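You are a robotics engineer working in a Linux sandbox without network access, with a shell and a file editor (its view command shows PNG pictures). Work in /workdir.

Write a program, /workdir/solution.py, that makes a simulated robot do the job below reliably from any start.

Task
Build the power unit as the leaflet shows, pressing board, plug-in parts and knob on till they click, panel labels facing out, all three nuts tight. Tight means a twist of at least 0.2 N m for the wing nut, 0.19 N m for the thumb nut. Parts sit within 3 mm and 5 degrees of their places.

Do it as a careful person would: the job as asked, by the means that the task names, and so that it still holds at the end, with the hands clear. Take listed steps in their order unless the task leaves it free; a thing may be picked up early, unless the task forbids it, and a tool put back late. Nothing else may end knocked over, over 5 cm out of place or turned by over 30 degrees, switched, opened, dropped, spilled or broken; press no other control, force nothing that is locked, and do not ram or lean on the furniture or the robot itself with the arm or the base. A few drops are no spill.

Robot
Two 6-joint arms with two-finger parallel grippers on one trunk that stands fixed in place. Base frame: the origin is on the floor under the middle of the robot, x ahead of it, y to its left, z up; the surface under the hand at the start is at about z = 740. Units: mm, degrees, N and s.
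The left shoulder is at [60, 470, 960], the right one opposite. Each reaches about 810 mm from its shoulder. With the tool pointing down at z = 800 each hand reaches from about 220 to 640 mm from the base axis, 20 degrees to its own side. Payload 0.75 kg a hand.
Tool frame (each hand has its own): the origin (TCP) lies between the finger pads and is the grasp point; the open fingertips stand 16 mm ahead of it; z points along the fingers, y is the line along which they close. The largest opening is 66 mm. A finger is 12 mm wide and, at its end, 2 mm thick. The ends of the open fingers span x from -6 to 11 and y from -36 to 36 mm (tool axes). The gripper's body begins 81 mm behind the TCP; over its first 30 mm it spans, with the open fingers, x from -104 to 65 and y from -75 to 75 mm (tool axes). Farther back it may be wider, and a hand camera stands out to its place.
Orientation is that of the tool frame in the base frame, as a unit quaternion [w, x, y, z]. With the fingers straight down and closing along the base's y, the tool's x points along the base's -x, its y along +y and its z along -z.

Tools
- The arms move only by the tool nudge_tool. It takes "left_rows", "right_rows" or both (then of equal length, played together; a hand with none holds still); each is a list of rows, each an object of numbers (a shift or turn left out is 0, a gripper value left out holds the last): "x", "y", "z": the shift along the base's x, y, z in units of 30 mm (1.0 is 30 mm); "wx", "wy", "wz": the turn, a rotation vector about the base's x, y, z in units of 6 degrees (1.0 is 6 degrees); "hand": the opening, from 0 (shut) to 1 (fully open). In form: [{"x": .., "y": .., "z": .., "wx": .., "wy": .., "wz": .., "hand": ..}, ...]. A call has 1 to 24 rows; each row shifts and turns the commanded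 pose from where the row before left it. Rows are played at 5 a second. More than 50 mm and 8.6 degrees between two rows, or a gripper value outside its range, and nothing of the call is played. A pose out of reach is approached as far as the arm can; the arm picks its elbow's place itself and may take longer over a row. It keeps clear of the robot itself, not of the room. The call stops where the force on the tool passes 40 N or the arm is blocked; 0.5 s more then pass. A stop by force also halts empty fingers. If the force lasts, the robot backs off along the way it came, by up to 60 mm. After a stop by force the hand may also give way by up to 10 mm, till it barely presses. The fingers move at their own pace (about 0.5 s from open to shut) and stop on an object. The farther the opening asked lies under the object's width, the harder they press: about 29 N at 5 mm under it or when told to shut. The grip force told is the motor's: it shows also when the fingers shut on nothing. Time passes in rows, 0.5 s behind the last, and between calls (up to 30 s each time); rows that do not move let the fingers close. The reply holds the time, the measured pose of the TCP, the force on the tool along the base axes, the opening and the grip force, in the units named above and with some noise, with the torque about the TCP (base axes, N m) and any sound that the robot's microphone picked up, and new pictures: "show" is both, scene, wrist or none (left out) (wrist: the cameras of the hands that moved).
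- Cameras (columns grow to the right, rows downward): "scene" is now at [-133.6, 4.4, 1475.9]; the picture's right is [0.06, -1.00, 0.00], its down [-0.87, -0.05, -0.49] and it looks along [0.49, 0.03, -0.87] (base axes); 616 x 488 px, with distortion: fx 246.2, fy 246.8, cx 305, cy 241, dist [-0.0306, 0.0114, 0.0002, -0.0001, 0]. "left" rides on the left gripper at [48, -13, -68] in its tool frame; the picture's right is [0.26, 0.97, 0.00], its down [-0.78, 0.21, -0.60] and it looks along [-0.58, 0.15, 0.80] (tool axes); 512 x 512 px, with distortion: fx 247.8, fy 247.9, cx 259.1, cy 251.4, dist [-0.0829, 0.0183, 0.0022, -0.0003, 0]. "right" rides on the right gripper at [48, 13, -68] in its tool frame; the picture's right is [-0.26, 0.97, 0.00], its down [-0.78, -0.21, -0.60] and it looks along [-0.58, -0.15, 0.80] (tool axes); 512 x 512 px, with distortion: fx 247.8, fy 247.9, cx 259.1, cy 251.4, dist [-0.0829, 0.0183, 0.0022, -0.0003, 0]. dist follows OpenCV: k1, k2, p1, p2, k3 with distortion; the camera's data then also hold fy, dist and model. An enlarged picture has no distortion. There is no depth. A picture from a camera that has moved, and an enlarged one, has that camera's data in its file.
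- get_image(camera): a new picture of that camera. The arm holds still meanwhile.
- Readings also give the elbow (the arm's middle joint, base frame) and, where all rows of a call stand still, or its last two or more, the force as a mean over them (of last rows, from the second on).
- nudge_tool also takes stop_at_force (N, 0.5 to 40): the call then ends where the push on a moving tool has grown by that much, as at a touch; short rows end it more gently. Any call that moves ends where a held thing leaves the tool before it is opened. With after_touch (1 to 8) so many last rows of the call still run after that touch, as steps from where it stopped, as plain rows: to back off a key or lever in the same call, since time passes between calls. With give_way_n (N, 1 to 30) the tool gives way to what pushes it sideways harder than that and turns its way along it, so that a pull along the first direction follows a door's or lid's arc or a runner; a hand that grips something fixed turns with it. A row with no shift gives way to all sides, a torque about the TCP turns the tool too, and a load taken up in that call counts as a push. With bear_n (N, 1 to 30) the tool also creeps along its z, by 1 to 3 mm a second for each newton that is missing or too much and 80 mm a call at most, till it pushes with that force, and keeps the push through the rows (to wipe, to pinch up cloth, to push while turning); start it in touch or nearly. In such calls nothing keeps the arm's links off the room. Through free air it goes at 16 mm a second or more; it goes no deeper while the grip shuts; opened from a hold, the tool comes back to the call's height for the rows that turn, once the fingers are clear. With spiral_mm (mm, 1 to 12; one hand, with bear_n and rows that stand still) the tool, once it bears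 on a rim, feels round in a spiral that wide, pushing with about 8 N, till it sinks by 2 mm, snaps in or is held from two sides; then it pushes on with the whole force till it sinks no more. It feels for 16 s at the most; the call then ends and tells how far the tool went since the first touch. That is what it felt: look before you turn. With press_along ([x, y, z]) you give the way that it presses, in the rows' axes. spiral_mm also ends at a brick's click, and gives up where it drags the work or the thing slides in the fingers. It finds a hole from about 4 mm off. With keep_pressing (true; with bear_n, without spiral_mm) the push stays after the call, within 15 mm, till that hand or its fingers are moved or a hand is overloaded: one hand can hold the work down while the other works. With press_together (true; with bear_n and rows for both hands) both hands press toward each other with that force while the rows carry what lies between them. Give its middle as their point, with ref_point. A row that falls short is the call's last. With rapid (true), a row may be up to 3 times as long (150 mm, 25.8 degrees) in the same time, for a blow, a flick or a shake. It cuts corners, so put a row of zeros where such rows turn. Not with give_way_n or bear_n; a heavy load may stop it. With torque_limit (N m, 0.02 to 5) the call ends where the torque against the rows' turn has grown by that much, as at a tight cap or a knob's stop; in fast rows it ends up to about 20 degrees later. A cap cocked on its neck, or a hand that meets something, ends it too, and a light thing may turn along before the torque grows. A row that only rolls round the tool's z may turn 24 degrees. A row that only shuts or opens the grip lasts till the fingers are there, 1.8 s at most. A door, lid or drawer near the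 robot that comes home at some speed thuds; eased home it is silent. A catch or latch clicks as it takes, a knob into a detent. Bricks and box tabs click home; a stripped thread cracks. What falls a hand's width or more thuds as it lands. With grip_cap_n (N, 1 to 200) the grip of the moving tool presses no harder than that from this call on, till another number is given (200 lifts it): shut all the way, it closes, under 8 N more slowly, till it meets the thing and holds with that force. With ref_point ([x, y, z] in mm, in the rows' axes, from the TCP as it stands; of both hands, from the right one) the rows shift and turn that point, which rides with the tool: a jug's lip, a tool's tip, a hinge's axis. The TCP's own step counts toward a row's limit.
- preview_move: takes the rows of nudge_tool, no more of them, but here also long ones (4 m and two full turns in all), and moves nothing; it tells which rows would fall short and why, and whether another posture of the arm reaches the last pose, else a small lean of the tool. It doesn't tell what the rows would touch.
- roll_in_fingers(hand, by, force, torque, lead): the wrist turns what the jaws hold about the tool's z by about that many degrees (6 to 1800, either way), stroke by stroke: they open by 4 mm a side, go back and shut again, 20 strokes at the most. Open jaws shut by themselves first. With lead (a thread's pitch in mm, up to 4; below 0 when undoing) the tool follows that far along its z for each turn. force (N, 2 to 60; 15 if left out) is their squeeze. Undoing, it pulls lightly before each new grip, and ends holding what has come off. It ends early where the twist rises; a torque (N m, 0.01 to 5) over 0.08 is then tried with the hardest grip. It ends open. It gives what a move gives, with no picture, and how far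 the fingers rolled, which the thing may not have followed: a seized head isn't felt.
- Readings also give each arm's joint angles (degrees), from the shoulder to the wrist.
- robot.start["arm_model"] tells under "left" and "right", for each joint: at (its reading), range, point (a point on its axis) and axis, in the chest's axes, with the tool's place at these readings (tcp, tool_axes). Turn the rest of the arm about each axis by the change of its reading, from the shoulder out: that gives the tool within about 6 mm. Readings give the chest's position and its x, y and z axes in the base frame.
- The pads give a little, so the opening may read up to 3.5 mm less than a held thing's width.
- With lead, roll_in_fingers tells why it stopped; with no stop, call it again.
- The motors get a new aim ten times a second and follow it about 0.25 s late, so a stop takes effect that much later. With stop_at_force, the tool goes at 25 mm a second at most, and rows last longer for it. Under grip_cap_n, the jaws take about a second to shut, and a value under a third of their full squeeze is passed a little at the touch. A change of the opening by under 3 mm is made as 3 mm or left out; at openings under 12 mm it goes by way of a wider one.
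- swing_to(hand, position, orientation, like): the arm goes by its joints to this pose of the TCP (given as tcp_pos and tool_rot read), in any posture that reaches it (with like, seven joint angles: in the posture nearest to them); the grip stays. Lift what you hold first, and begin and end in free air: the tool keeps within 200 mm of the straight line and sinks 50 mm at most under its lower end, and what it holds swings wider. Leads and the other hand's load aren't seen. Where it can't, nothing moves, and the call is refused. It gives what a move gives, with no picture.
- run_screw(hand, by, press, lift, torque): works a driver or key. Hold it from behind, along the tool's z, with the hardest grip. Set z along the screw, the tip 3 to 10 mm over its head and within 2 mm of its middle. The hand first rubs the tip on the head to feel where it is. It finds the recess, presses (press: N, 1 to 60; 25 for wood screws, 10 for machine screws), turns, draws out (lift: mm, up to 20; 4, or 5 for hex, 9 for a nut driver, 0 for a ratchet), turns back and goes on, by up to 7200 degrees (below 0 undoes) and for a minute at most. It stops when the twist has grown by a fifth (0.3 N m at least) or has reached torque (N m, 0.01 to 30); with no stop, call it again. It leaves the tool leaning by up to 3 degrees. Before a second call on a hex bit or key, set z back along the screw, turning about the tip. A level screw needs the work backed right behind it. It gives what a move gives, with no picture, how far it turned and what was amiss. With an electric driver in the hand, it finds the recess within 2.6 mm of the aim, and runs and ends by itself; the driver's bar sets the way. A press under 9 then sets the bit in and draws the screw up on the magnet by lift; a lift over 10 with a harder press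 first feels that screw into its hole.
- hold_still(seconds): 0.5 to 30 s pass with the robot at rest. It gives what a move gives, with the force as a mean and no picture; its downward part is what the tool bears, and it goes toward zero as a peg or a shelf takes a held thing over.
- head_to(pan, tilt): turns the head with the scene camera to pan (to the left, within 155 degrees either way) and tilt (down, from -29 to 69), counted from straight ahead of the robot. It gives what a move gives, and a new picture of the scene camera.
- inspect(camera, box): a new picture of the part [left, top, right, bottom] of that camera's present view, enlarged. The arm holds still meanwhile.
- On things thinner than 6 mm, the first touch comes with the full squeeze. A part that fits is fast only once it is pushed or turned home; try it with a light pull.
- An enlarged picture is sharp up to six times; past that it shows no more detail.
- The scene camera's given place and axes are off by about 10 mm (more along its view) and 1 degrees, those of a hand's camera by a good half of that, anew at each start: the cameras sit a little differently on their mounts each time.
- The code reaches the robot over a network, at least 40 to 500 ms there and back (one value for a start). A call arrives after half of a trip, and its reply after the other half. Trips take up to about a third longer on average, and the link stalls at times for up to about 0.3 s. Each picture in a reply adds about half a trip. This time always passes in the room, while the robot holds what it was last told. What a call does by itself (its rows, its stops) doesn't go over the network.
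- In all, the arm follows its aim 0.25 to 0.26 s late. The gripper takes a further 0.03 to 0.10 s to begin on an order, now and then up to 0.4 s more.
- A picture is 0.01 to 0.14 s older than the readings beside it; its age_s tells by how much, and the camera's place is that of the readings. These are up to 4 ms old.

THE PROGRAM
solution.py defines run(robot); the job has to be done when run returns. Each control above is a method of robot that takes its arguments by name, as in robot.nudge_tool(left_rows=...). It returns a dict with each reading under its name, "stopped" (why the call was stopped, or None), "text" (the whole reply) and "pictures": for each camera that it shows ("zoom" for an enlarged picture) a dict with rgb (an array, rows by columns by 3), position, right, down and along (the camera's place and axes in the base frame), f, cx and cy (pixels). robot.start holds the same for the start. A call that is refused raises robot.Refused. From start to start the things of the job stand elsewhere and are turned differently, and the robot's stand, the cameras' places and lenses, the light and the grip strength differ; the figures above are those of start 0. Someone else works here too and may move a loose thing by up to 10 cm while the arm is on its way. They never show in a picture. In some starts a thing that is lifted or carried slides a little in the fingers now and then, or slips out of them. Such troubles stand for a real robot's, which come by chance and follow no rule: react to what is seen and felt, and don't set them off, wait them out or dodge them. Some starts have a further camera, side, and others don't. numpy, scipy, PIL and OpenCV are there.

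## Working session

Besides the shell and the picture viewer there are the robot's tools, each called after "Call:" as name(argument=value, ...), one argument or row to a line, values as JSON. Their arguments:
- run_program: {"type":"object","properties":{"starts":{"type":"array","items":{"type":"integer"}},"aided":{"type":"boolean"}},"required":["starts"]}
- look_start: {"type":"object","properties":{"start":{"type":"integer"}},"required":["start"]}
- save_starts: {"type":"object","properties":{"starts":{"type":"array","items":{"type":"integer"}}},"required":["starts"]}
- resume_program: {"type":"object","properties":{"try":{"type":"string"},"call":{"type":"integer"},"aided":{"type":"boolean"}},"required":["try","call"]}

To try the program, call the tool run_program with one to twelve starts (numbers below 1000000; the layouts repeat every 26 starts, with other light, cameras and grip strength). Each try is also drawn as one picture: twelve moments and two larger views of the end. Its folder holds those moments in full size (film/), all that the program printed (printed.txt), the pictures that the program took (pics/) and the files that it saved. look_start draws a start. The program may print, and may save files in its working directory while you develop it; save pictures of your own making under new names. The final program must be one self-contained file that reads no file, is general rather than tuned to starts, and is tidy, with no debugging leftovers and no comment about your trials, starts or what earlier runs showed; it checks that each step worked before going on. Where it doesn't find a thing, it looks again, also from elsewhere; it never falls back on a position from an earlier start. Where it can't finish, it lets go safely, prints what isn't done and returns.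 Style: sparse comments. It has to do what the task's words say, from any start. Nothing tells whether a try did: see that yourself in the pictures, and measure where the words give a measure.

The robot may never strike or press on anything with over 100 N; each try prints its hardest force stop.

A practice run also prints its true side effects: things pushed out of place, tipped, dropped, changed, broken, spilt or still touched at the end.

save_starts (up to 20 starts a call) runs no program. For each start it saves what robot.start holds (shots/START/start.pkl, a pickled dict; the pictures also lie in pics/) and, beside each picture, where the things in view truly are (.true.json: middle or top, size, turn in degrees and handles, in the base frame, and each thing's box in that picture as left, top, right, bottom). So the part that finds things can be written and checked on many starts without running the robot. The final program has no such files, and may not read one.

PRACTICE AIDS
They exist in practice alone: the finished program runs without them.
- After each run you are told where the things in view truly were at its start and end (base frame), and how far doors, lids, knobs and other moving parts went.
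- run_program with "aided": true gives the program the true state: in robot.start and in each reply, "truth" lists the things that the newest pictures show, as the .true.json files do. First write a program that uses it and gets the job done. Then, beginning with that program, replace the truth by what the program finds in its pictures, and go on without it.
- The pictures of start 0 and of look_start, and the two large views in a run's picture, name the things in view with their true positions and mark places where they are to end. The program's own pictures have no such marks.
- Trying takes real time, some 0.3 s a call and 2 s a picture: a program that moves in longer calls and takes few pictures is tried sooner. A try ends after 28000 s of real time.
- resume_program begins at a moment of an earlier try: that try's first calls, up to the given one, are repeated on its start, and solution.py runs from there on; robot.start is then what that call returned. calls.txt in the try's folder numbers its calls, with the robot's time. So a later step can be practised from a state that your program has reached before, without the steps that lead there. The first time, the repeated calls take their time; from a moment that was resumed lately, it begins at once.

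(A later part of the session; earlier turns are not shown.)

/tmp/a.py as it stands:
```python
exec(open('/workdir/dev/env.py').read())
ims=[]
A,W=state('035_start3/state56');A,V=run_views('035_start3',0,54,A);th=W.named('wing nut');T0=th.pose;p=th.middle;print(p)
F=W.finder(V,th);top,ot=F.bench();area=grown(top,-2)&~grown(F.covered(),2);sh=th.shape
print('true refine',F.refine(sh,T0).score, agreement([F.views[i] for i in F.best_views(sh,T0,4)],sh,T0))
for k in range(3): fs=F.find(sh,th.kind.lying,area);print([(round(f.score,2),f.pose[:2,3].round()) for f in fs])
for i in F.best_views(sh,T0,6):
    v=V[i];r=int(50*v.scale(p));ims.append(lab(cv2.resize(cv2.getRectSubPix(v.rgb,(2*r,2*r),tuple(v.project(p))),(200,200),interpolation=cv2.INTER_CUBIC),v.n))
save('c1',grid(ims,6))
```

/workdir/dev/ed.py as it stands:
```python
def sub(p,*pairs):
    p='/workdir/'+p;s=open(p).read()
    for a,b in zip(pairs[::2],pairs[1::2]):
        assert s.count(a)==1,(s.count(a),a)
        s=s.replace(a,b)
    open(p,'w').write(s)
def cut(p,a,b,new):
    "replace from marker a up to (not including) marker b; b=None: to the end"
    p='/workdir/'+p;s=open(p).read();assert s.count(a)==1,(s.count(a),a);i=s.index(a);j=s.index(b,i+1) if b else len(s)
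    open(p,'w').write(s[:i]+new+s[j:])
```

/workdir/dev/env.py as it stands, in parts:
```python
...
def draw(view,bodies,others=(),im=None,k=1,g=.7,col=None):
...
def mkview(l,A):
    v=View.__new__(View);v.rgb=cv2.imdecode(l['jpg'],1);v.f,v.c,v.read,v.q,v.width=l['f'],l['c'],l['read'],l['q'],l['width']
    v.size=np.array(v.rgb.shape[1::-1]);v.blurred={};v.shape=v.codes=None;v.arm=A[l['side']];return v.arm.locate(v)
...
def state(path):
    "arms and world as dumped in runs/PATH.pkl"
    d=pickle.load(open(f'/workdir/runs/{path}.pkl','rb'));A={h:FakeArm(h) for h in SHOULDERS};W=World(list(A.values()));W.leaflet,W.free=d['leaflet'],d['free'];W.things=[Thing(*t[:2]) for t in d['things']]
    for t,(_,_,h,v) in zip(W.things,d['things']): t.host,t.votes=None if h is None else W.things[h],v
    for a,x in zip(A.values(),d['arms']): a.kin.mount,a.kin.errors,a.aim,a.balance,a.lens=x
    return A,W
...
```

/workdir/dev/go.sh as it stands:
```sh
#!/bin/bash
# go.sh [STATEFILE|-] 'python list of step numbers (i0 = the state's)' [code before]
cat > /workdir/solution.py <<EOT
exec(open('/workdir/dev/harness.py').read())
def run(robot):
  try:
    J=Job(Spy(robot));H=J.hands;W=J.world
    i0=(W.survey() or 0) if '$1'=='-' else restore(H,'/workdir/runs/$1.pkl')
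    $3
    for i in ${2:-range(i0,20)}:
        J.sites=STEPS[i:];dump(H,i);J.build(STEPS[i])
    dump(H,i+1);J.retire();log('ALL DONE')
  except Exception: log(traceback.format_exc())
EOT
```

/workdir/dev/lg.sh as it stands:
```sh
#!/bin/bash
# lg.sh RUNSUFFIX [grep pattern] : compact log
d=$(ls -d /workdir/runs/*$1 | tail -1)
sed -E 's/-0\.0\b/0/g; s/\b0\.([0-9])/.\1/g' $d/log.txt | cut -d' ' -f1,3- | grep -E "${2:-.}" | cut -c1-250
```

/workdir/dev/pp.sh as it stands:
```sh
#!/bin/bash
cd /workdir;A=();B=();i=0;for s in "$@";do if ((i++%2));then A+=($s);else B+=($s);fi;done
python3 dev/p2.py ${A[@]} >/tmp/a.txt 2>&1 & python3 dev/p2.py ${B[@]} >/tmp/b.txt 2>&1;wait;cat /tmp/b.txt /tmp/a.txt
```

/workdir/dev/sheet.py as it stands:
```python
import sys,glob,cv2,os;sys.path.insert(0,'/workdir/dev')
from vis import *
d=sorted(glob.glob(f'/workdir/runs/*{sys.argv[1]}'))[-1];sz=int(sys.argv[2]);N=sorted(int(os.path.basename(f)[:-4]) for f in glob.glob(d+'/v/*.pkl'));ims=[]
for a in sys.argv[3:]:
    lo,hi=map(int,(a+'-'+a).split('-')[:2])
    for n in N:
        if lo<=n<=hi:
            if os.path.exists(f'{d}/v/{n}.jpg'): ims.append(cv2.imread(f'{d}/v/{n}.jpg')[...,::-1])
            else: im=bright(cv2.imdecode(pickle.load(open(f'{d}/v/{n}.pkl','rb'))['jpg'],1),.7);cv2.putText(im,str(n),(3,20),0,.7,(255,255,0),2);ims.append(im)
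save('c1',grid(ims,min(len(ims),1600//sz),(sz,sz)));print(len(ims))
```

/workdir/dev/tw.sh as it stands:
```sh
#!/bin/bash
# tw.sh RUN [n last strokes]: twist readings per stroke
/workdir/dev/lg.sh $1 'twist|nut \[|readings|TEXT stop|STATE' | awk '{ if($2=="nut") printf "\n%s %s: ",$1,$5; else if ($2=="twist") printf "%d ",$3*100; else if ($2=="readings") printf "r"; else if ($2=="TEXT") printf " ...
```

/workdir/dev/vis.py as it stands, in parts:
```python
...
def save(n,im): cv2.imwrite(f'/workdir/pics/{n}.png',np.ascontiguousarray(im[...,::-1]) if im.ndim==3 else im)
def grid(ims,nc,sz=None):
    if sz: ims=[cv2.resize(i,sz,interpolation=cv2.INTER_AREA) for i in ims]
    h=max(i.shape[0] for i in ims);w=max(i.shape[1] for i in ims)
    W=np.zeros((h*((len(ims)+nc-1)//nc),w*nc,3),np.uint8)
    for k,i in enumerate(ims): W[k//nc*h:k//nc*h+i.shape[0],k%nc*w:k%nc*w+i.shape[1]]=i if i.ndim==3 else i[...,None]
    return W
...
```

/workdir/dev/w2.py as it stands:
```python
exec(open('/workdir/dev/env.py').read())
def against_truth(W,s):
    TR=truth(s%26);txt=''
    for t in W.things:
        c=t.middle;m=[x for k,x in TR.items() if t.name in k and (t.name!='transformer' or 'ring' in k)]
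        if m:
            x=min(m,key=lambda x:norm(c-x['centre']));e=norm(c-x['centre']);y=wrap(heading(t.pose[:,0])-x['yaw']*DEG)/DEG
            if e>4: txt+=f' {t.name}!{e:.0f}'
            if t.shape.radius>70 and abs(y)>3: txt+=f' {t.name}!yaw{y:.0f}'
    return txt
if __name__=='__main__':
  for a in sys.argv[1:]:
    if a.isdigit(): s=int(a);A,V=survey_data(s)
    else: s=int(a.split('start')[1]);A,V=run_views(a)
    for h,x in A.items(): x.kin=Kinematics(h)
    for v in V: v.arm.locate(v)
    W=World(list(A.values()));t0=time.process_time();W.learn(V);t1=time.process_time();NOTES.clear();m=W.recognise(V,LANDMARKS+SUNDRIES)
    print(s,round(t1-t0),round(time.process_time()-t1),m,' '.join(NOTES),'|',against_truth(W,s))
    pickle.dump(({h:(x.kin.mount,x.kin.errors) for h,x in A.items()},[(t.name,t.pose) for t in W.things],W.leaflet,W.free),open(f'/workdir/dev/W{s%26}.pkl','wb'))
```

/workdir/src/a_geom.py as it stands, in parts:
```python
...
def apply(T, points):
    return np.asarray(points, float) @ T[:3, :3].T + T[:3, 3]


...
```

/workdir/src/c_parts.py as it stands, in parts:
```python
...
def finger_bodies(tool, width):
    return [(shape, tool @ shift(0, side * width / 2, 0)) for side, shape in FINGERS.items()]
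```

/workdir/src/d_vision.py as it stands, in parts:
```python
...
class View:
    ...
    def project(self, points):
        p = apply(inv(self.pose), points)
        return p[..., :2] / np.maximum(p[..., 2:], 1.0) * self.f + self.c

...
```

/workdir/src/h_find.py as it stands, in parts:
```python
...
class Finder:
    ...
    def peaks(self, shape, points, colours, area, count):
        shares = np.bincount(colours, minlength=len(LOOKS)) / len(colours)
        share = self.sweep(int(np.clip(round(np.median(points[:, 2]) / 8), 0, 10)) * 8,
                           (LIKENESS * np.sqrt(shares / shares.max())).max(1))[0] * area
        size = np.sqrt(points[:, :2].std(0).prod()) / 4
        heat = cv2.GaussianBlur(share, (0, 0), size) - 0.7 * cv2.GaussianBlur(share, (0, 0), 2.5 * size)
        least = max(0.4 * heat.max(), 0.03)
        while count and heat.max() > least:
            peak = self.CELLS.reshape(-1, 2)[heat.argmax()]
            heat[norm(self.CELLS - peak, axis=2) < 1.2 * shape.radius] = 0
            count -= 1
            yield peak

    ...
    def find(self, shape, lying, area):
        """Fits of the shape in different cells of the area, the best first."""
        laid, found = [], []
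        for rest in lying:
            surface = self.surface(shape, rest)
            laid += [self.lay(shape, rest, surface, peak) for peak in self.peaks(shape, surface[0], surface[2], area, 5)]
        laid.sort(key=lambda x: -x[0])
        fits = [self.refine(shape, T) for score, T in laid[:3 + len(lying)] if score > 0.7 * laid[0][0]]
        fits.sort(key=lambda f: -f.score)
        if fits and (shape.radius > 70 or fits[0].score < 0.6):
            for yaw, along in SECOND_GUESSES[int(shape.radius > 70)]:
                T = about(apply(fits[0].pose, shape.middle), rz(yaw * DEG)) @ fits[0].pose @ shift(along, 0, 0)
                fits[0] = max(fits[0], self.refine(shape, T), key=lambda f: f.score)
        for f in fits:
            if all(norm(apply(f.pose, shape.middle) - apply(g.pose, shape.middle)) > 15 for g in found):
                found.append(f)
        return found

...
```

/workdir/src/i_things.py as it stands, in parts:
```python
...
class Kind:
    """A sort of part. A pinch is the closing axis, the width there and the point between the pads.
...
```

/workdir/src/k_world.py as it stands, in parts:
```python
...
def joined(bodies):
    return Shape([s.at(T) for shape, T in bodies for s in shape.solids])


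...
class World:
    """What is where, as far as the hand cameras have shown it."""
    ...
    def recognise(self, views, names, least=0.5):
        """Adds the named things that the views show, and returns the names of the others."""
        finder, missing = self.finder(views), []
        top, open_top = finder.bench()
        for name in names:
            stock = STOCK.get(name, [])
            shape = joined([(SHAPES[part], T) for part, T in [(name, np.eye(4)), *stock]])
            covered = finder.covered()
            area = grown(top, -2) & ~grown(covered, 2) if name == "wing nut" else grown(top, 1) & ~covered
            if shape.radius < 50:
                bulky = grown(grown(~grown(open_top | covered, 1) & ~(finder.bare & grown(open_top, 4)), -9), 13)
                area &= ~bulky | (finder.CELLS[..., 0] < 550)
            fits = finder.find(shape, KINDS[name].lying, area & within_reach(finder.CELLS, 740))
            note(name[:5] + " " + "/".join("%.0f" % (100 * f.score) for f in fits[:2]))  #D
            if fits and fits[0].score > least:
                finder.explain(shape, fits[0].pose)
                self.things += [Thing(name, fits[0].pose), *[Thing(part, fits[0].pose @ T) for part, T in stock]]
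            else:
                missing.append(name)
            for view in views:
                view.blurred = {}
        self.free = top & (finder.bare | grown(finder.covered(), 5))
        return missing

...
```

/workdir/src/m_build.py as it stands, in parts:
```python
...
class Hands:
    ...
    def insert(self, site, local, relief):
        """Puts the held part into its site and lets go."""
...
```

View /workdir/pics/c1.png

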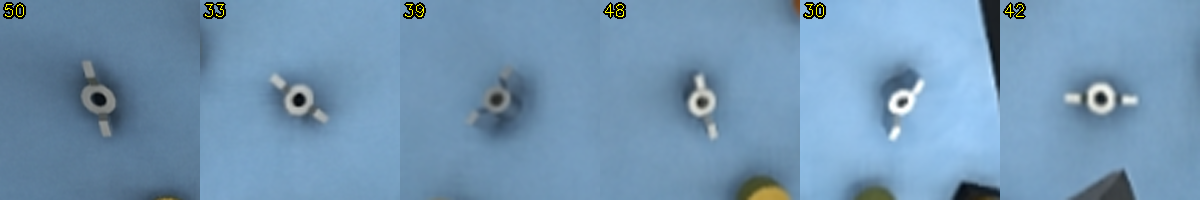

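```bash
cd /workdir && cat > /tmp/e.py <<'EOF'
import sys;sys.path.insert(0,'/workdir/dev')
from ed import *
sub('src/h_find.py','''        least = max(0.4 * heat.max(), 0.03)
''','''        if shape.radius < 50:
            heat *= np.minimum(2 * cv2.GaussianBlur(np.float32(self.bare), (0, 0), 0.35 * shape.radius), 1) ** 2
        least = max(0.3 * heat.max(), 0.02)
''','surface[2], area, 5)]','surface[2], area, count)]','        laid, found = [], []\n','        laid, found, count = [], [], 8 if shape.radius < 50 else 4\n',
'for score, T in laid[:3 + len(lying)] if score > 0.7 * laid[0][0]]','for score, T in laid[:count] if score > 0.6 * laid[0][0]]')
EOF
python3 /tmp/e.py; python3 /tmp/a.py;  (python3 dev/w2.py  035_start3  20  > /tmp/a.txt 2>&1 & python3 dev/w2.py 035_start6 035_start7 > /tmp/b.txt 2>&1; wait); cat /tmp/a.txt /tmp/b.txt | sed -E 's/([a-z]{2})[a-z]* +([0-9])/\1\2/g; s/\|.*//'; dev/go.sh 035_start3/state1100 '[14,15,16]'
```

```text
[ 378.14 -223.38  748.01]
true refine 0.772073412818988 0.6975623806346051
[(0.78, array([ 378., -223.])), (0.49, array([ 204., -152.])), (0.47, array([ 291., -628.])), (0.45, array([ 203., -215.])), (0.43, array([ 203., -198.])), (0.41, array([ 240., -625.])), (0.36, array([ 275., -623.])), (0.32, array([767., -54.]))]
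[(0.77, array([ 378., -223.])), (0.51, array([ 204., -155.])), (0.5, array([ 234., -627.])), (0.45, array([ 204., -198.])), (0.45, array([ 291., -628.])), (0.43, array([753., -59.])), (0.43, array([ 270., -627.]))]
[(0.77, array([ 378., -223.])), (0.51, array([ 204., -151.])), (0.5, array([ 236., -628.])), (0.46, array([ 201., -198.])), (0.44, array([ 289., -628.])), (0.43, array([ 264., -628.])), (0.33, array([774., -47.]))]
3 8 15 [] li98/29 bo68 ch80 se95 ra82/62 fu79 tr74/22 re79 ca77/75 ca75 te75 kn81 ch72/38 th81/73 th73 di85/58 fa81/60 he75/22 wi72/44 
20 7 18 [] li97/27 bo73 ch84 se96 ra81/63 fu87/47 tr69 re78 ca83/79 ca79/25 te84 kn88 ch75/22 th86/84 th83 di91/49 fa82/48 he75/6 wi75/53 
6 8 16 [] li98 bo70 ch73 se96 ra85/12 fu88 tr79 re73/27 ca69/60 ca60/30 te84 kn89 ch77/25 th83/78 th78 di93/56 fa85/39 he78 wi73/54 
7 7 15 [] li98 bo73 ch78 se96 ra83/17 fu87 tr78 re72 ca77/72 ca72/12 te83 kn89 ch76/18 th86/83 th83 di91/50 fa83/48 he82/27 wi75/56 
```

Call:
resume_program(
  try="035_start3",
  call=1100,
  aided=true,
)

```text
start 3: the program ran to its end; ended at 1680 s after 151 calls; force stops 0; side effects: none; picture: runs/036_start3/film.png
truly, at the start (base frame, mm): unit chassis middle [448.0, 90.0, 781.0], turned -91.0 degrees; white transformer seat middle [299.0, 203.0, 747.0], turned -74.0 degrees; ring transformer middle [263.0, 105.0, 755.0], turned 6.0 degrees; clamp disc middle [288.0, 17.0, 744.0], turned 101.0 degrees; case fan middle [634.0, -119.0, 765.0], turned 110.0 degrees; white front panel middle [490.0, 405.0, 775.0], turned -90.0 degrees; black rear panel middle [530.0, 405.0, 775.0], turned -90.0 degrees; unit lid middle [346.0, 428.0, 753.0], turned 74.0 degrees; main board middle [515.0, -145.0, 752.0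], turned -90.0 degrees; blue capacitor middle [412.0, -129.0, 752.0], turned 130.0 degrees; blue capacitor middle [653.0, -293.0, 752.0], turned -66.0 degrees; yellow choke middle [358.0, -324.0, 751.0], turned -69.0 degrees; red relay middle [498.0, -388.0, 751.0], turned -78.0 degrees; black heat sink middle [502.0, -320.0, 756.0], turned -93.0 degrees; white fuse middle [276.0, -125.0, 755.0], turned -90.0 degrees; white fuse middle [312.0, -125.0, 755.0], turned -90.0 degrees
truly, at the end (base frame, mm): unit chassis middle [406.0, 106.0, 781.0], turned -112.0 degrees; ring transformer middle [481.0, 162.0, 764.0], turned -38.0 degrees; case fan middle [411.0, 189.0, 771.0], turned -112.0 degrees; white front panel middle [349.0, 127.0, 777.0], turned -112.0 degrees; unit lid middle [419.0, 99.0, 821.0], turned -112.0 degrees; main board middle [404.0, 63.0, 764.0], turned -111.0 degrees; black heat sink middle [429.0, 17.0, 770.0], turned -112.0 degrees; thumb nut middle [285.0, -338.0, 747.0], turned 87.0 degrees; thumb nut middle [326.0, -266.0, 747.0], turned -85.0 degrees; orange knob middle [434.0, -282.0, 749.0], turned 77.0 degrees; green terminal plug middle [302.0, 72.0, 758.0], turned -112.0 degrees
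```

```bash
cd /workdir; dev/lg.sh 036_start3 | awk '$1>=1108&&$1<=1215' | cut -c1-110; N=$(dev/lg.sh 036_start3 fingers | cut -d' ' -f1); python3 dev/sheet.py 036_start3 512 $N
```

```text
1108 at [.5 .7 .0 -.1 -.1 -.4]
1109 grip 1.90 24.50
1111 held .74 507 [-.1 -.3 -.1 .5 -.1 -.4] 1.90
1111 put .05 True [348.9 127.6 746.6]
1115 fingers .50 189 [-.2 -3.2 -1.3 .1 -.2 .1]
1117 anchor [-.3 -.4 -1.7 .2 .4 .1]
1117 held .70 1168 [-.3 -.4 -1.7 .2 .4 .1] 1.90
1118 unit .81 215 [.2 1.2 -.2 .5 -.4 .2]
1121 held .68 493 [0 .0 0 .0 0 0] 1.90
1122 unit .76 226 [-.1 0 .1 0 -.1 -.1]
1123 at [-.1 .8 .2 .2 .1 .4]
1127 at [-1.0 -.6 -.2 -.1 0 -.3]
1131 at [-1.1 -.1 -.5 -.2 -.1 .1]
1142 sunk [0 -2.1 .2 -.6 -.2 .0]
1148 unit .66 198 [.8 -.8 -.5 -.1 .1 -.1]
1149 sight front panel .94 .73 626 [1.1 1.5 -.7 .5 .2 -.1]
1149 check [-.3 .1 -.1 .0 0 0] 
1149 #### STATE 15 rear panel
1152 sight rear panel .95 .58 594 [-.4 -.3 .1 0 .0 .2]
1152 evidence [652.7 379.7] [190.4 -29.3]
1152 votes [492.7 .0]
1152 == pick rear panel .71 left 2 10.16
1154 sight rear panel .71 .63 563 [.3 .5 .0 .0 .0 .0]
1158 at [-.6 -.9 -.5 .1 -.1 -.2]
1159 grip 1.90 24.90
1161 held .69 361 [-.1 -.2 .0 .2 -.2 -.4] 1.90
1161 put .63 True [488.8 71.5 745.7]
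1165 fingers .70 187 [-.2 -1.8 -2.9 .1 .0 -.2]
1167 anchor [2.1 -.2 -2.1 .0 .7 .0]
1167 held .81 878 [2.1 -.2 -2.1 .0 .7 .0] 1.90
1168 unit .67 188 [-.5 .2 1.7 .1 -.1 .4]
1171 held .78 355 [-.1 0 0 0 -.2 .0] 1.90
1172 unit .74 185 [0 -.1 -.3 -.3 .1 .1]
1173 at [-.5 -.3 -.5 .6 -.2 .2]
1177 at [-1.8 .4 -5.5 .6 .4 -.4]
1181 at [.3 1.0 -2.1 .0 0 -.1]
1184 sunk [.8 .5 56.7 -.1 -.3 -.2]
1185 wiggled [-1.8 -1.3 50.7 .0 -.1 -.5]
1186 sunk [-1.8 -1.3 50.7 0 -.1 -.5]
1187 wiggled [-1.8 -1.3 46.3 .2 -.2 -.5]
1188 sunk [-1.8 -1.3 46.2 .2 -.2 -.5]
1189 wiggled [-1.9 -1.1 42.8 .4 -.2 -.5]
1191 sunk [-1.5 -1.3 41.1 .3 -.4 -.4]
1192 wiggled [-1.5 -1.2 37.5 .5 -.4 -.4]
1194 sunk [-1.4 -1.0 35.1 .4 -.5 -.3]
1195 wiggled [-1.6 -1.2 31.6 .6 -.5 -.4]
1205 sunk [-.5 -1.5 .1 .5 -.8 -.3]
1211 unit .82 287 [-.4 -.4 -1.3 .3 -.2 -.3]
1212 sight rear panel .86 .78 367 [-.3 .1 -1.5 0 .9 -.2]
1212 check [-.2 -.6 -.1 .0 .1 -.1] 
1212 #### STATE 16 lid
1212 == pick lid .32 left 13 .81
1214 sight lid .98 .94 589 [.3 .1 -.4 .1 .1 .1]
2
```

View /workdir/pics/c1.png

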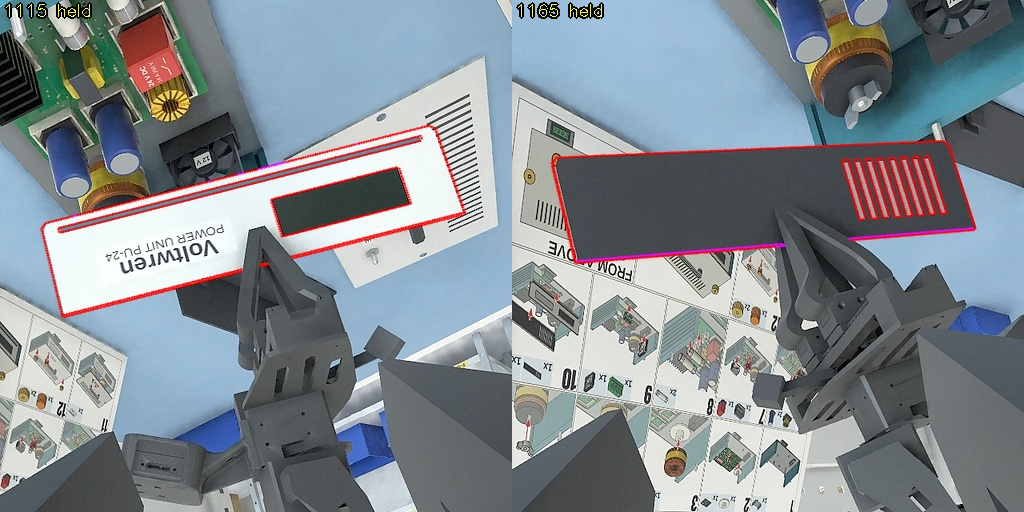

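```bash
cd /workdir && cat >> dev/env.py <<'EOF'
def fitview(run,n,A):
    "view n of a run with the fit that was logged for it"
    d=f'/workdir/runs/{run}/v/{n}';v=mkview(pickle.load(open(d+'.pkl','rb')),A);F=pickle.load(open(d+'.fit','rb'));v.pose=F['pose'];v.n=n
    return v,F['T'],[(SHAPES[k],T) for k,T in F['others']],F
EOF
cat > /tmp/a.py <<'EOF'
exec(open('/workdir/dev/env.py').read())
A,W=state('036_start3/state1100');ims=[]
for n in (1115,1165):
    v,T,o,F=fitview('036_start3',n,A);tool=fitview('036_start3',n+2,A)[3]['tool'];fg=joined(finger_bodies(np.eye(4),1.9));v.hand=[]
    im=draw(v,[(fg,tool)],[(SHAPES[F['name']],T)],k=4,g=.6);u=v.project(apply(tool,(0,0,-20)))*4
    ims.append(cv2.getRectSubPix(im,(700,700),tuple(u)))
save('c1',grid(ims,2))
EOF
python3 /tmp/a.py
```

```text
(no output)
```

View /workdir/pics/c1.png

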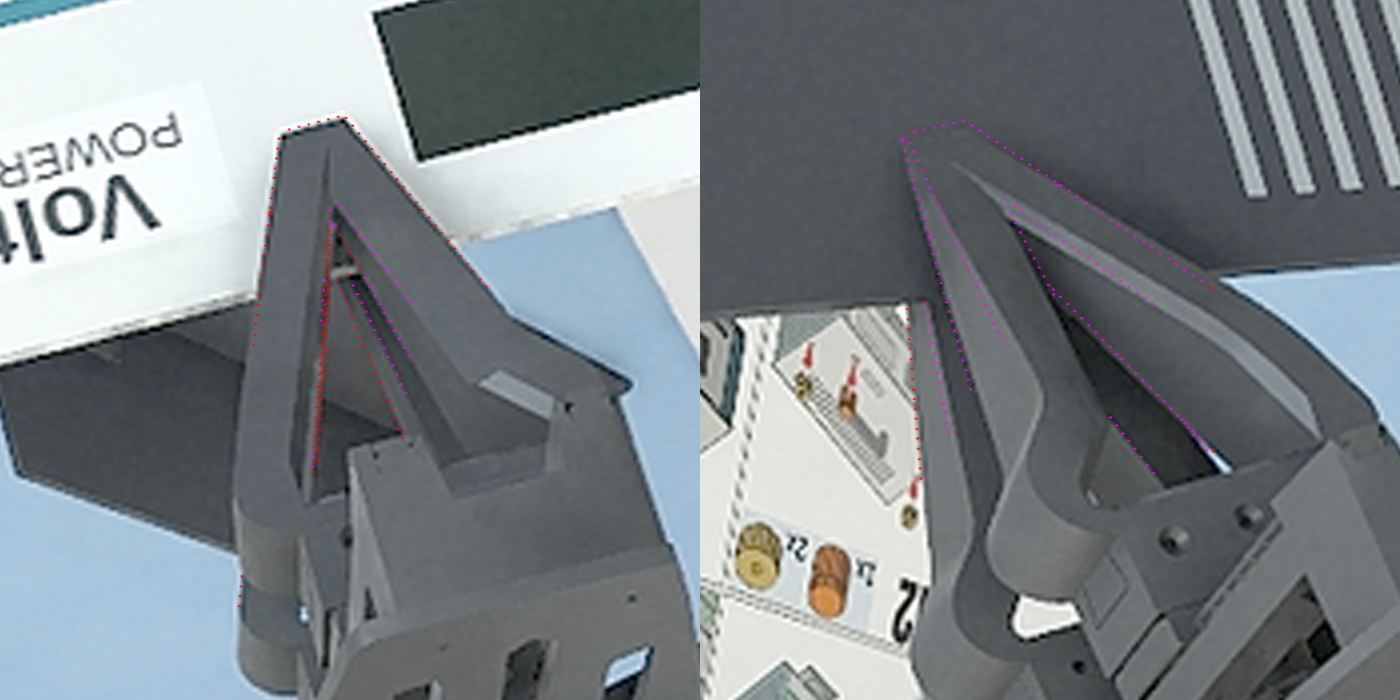

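```bash
cd /workdir
timeout 550 dev/pp.sh 0 1 2 3 4 5 6 7 9 12 20 24
```

```text
0 6  sea:L1>1 boa:~L2>2 tra:L> dis:L1>1 win:R>L> cho:R>L> cap:L>L4>5L>(4.1) cap:~R4>5L>(4.0) hea:R>L> rel:R4>5L> fus:L> fus:L> ter:L>L4>5L>(4.0) fan:R>L> fro:L> rea:L> lid:L> kno:R5>5L>(3.7) thu:L> thu:L> moved 0 0
2 7  sea:L> boa:~L3>3 tra:L> dis:L> win:R>L> cho:R>L> cap:L4>5L> cap:R>R4>5L1>1(4.5) hea:R>L2>2 rel:R3>3R4>5L>(5.5) fus:L> fus:L> ter:L>L4>5L>(3.9) fan:R3>3L> fro:L> rea:{thumL>}[l20 -140,0]L> lid:L> kno:L2>2 thu:L> thu:R>L> moved 74 -34
4 8  sea:L> boa:{tranL>}{discR>}R>L> tra:L> dis:R>L> win:R1>1L> cho:R>L> cap:!!!out of reach cap:R2>2R4>5L>(4.7) hea:R>L2>2 rel:R4>5L> fus:L2>2 fus:L2>2 ter:R1>1 fan:R2>2L> fro:L> rea:L1>1 lid:L> kno:R2>2 thu:R>L> thu:[r20 -49,-49]R> moved 54 -13
6 7  sea:L1>1 boa:~R4>4L3>3(6.7) tra:L> dis:L> win:R>L> cho:R1>1L> cap:L2>2R4>5L>(4.5) cap:R4>5L> hea:~~L3>3L>(4.4) rel:~R4>5L>(4.1) fus:L> fus:L> ter:R>L5>4L>(4.0) fan:R>L> fro:L> rea:L> lid:L> kno:L2>2 thu:L> thu:R>L> moved 0 0
9 7  sea:L1>1 boa:R4>4(3.7) tra:L1>1 dis:L1>1 win:[l0 -164,44]R>L> cho:R5>5L>(3.9) cap:R4>5L> cap:R>R4>5L>(4.2) hea:~R4>4L1>1(4.2) rel:R1>1R4>5L>(4.2) fus:R>L1>1 fus:R>L1>1 ter:R4>5R> fan:R>L> fro:L> rea:L> lid:L> kno:R2>2 thu:L1>1 thu:[l20 -71,-71]R> moved 114 12
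20 8  sea:L> boa:R3>3 tra:L> dis:L> win:R1>1L> cho:R>L1>1 cap:R4>5L1>1(3.9) cap:[r20 -106,28]R5>4L1>1(3.6) hea:[r10 -70,0]R1>1 rel:R5>4L>(3.6) fus:R1>1 fus:R> ter:R>R4>5L>(4.2) fan:R>L> fro:L> rea:[l0 -69,40]L> lid:L> kno:R1>1 thu:R>L> thu:R> moved 120 -24
1 7  sea:L> boa:R>R3>3 tra:L> dis:L> win:L> cho:R>L> cap:L1>1L4>5L>(4.5) cap:L>L4>5L>(4.1) hea:R1>1L2>2 rel:R1>1R4>5L>(4.2) fus:L2>2 fus:R>L> ter:~~L5>4L>(4.7) fan:R>L> fro:L> rea:L1>1 lid:L> kno:R>L> thu:R>L> thu:[r10 -43,-25]R2>2 moved 35 -10
3 7  sea:L> boa:R3>3 tra:L> dis:L> win:R>L> cho:R>L> cap:R>L4>5L>(4.1) cap:R1>1R4>5L1>1(4.9) hea:[r10 -87,23]R1>1 rel:R4>5L> fus:R1>1 fus:R1>1 ter:R>R5>4L>(4.2) fan:R3>3L> fro:L> rea:L1>1 lid:L> kno:R1>1 thu:R>L> thu:R> moved 40 -23
5 9  sea:L2>2 boa:{tranL>}{relaL>}R3>3L1>1 tra:L2>2 dis:R>L2>2 win:[l40 -116,31]R>L> cho:R1>1L1>1 cap:R4>5L> cap:R>R4>5L>(4.2) hea:R3>3L> rel:L>L4>5L1>1(4.5) fus:R>L> fus:R>L> ter:{termL>}[l0 -97,26]L>L4>5L>(4.1) fan:R>L1>1 fro:L1>1 rea:L> lid:L> kno:R>L> thu:[l10 -43,25]R>L> thu:R>L> moved 129 -16
7 7  sea:L> boa:R3>3L2>2(3.6) tra:L1>1 dis:R1>1L> win:R1>1L> cho:L> cap:L4>5L> cap:L>L4>5L>(4.1) hea:R1>1L> rel:R4>5L> fus:L> fus:L> ter:L2>2L4>5L>(4.4) fan:R1>1L> fro:L> rea:L> lid:L> kno:R>L> thu:R>L> thu:R>L> moved 0 0
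12 7  sea:L> boa:R3>3L1>1 tra:L> dis:L> win:L> cho:R1>1L> cap:R>L4>5L>(4.0) cap:R4>5L> hea:R1>1L> rel:~~R4>5L>(4.8) fus:L> fus:L> ter:L1>1R4>5L>(4.4) fan:R>L> fro:L> rea:L> lid:L> kno:L> thu:[l10 -35,20]R>L> thu:R>L> moved 35 6
24 7  sea:L> boa:!!!out of reach tra:L> dis:L> win:R>L> cho:R>L1>1 cap:R5>4L> cap:R4>5L> hea:R>L1>1 rel:[l30 -113,65]R>R4>5L>(4.4) fus:R>L> fus:L2>2 ter:R>L5>4L1>1(4.8) fan:R> fro:L> rea:L> lid:L> kno:L1>1 thu:R> thu:R>L> moved 95 25
```

```bash
cd /workdir && ls && cat solution.py | head -60 && wc -l src/*.py && tail -3 /tmp/mon.txt
```

```text
dev
pics
runs
shots
solution.py
src
start0
exec(open('/workdir/dev/harness.py').read())
def run(robot):
  try:
    J=Job(Spy(robot));H=J.hands;W=J.world
    i0=(W.survey() or 0) if '-'=='-' else restore(H,'/workdir/runs/-.pkl')
    
    for i in range(i0,20):
        J.sites=STEPS[i:];dump(H,i);J.build(STEPS[i])
    dump(H,i+1);J.retire();log('ALL DONE')
  except Exception: log(traceback.format_exc())
   101 src/a_geom.py
   127 src/b_shape.py
   164 src/c_parts.py
   218 src/d_vision.py
   107 src/e_arm.py
   261 src/f_motion.py
    97 src/g_calibrate.py
   247 src/h_find.py
   188 src/i_things.py
   156 src/j_plan.py
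   340 src/k_world.py
   243 src/m_build.py
   140 src/n_job.py
  2389 total
12:43:25 377 0.96
12:43:55 348 0.58
```

```bash
cd /workdir && cat dev/harness.py && cat dev/go.sh dev/ls.sh dev/lg.sh
```

```text
# dev harness: logging + overlays. exec'd by solution.py
exec(open('/workdir/dev/env.py').read())
import traceback,re
LOG=open('log.txt','w',buffering=1);NOW=[0,0];os.makedirs('v',exist_ok=True)
def fmt(a):
    if isinstance(a,(float,np.floating)): return '%.2f'%a
    if isinstance(a,np.ndarray): return '['+' '.join('%.1f'%x for x in a.ravel())+']'
    return str(a)
def log(*a): print('%d %.0f'%tuple(NOW),*map(fmt,a),file=LOG)
class Spy:
    def __init__(s,r): s.r=r;s.start=r.start;s.Refused=r.Refused;s.truth=None
    def __getattr__(s,n):
        def f(**k):
            x=getattr(s.r,n)(**k);NOW[0]+=1;NOW[1]=x.get('time',NOW[1])
            if x.get('truth'): s.truth=x['truth']
            t=[l for l in x['text'].split('\n') if l and not re.match(r'(time|chest|head pan|(left|right)(_\w+|_joint angles|_mean force| joints allow.*):)',l)]
            if t and n not in('inspect','get_image'): log('  TEXT',' | '.join(t)[:400])
            return x
        return f
_pic=Arm.picture
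def pic(s,box=None):
    v=_pic(s,box);v.n=NOW[0];pickle.dump(packview(v),open(f'v/{v.n}.pkl','wb'));return v
Arm.picture=pic
def snap(view,bodies,others,text):
    nm={id(s):n for n,s in SHAPES.items()};pickle.dump(dict(text=text,pose=view.pose,tool=view.tool,name=nm.get(id(bodies[0][0])),T=bodies[0][1],others=[(nm[id(s)],T) for s,T in others]),open(f'v/{view.n}.fit','wb'))
    cv2.imwrite(f'v/{view.n}.jpg',lab(draw(view,bodies,[*others,*view.hand]),f'{view.n} {text}')[...,::-1])
def note(*a): log(*a)
def dump(H,i):
    W=H.world;pickle.dump(dict(i=i,arms=[(a.kin.mount,a.kin.errors,a.aim,a.balance,a.lens) for a in H.arms],leaflet=W.leaflet,free=W.free,
      things=[(t.name,t.local,t.host and W.things.index(t.host),t.votes) for t in W.things]),open(f'state{NOW[0]}.pkl','wb'));log('#### STATE',i,STEPS[i].part if i<len(STEPS) else '')
def checkpoint(J): dump(J.hands,len(STEPS)-len(J.sites))
def restore(H,path):
    d=pickle.load(open(path,'rb'));W=H.world;W.leaflet,W.free=d['leaflet'],d['free'];W.things=[Thing(*t[:2]) for t in d['things']];NOW[0]=int(path.split('state')[-1][:-4])
    for t,(_,_,h,v) in zip(W.things,d['things']): t.host,t.votes=None if h is None else W.things[h],v
    for a,x in zip(H.arms,d['arms']): a.kin.mount,a.kin.errors,a.aim,a.balance,a.lens=x
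    return d['i']
TRIES=3
#!/bin/bash
# go.sh [STATEFILE|-] 'python list of step numbers (i0 = the state's)' [code before]
cat > /workdir/solution.py <<EOT
exec(open('/workdir/dev/harness.py').read())
def run(robot):
  try:
    J=Job(Spy(robot));H=J.hands;W=J.world
    i0=(W.survey() or 0) if '$1'=='-' else restore(H,'/workdir/runs/$1.pkl')
    $3
    for i in ${2:-range(i0,20)}:
        J.sites=STEPS[i:];dump(H,i);J.build(STEPS[i])
    dump(H,i+1);J.retire();log('ALL DONE')
  except Exception: log(traceback.format_exc())
EOT
#!/bin/bash
# ls.sh RUN [from call] : one line per step
/workdir/dev/lg.sh $1 '####|TROUBLE|TEXT|check|sunk|wigg|push|press|Error|ALL|nut \[|== |search|anchor' | awk -v f=${2:-0} '$1>=f||/Error/' | python3 -c "
import sys,re
for l in sys.stdin:
    w=l.replace('[',' ').replace(']',' ').split()
    k=w[1] if len(w)>1 else ''
    if k=='####': print('\n'+w[0],' '.join(w[3:])[:9],end=': ')
    elif k=='sunk': print('s'+w[4],end=' ')
    elif k=='wiggled': print('w'+w[4],end=' ')
    elif k in('push','press'): print(k[:2]+w[2]+':'+w[5],end=' ')
    elif k=='check': print('CHK('+' '.join(w[2:8])+')',end=' ')
    elif k=='nut': print('n'+w[4],end=' ')
    elif k=='==' and w[2]=='pick': print(w[-3][0].upper()+w[-1].split('.')[0],end=' ')
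    elif k=='sight': pass
    elif k=='TEXT' and w[2:]==['heard:','snap']: print('*',end='')
    else: print('<'+' '.join(w).replace('!!! TROUBLE','!')[:130]+'>',end=' ')
print()"
#!/bin/bash
# lg.sh RUNSUFFIX [grep pattern] : compact log
d=$(ls -d /workdir/runs/*$1 | tail -1)
sed -E 's/-0\.0\b/0/g; s/\b0\.([0-9])/.\1/g' $d/log.txt | cut -d' ' -f1,3- | grep -E "${2:-.}" | cut -c1-250
```

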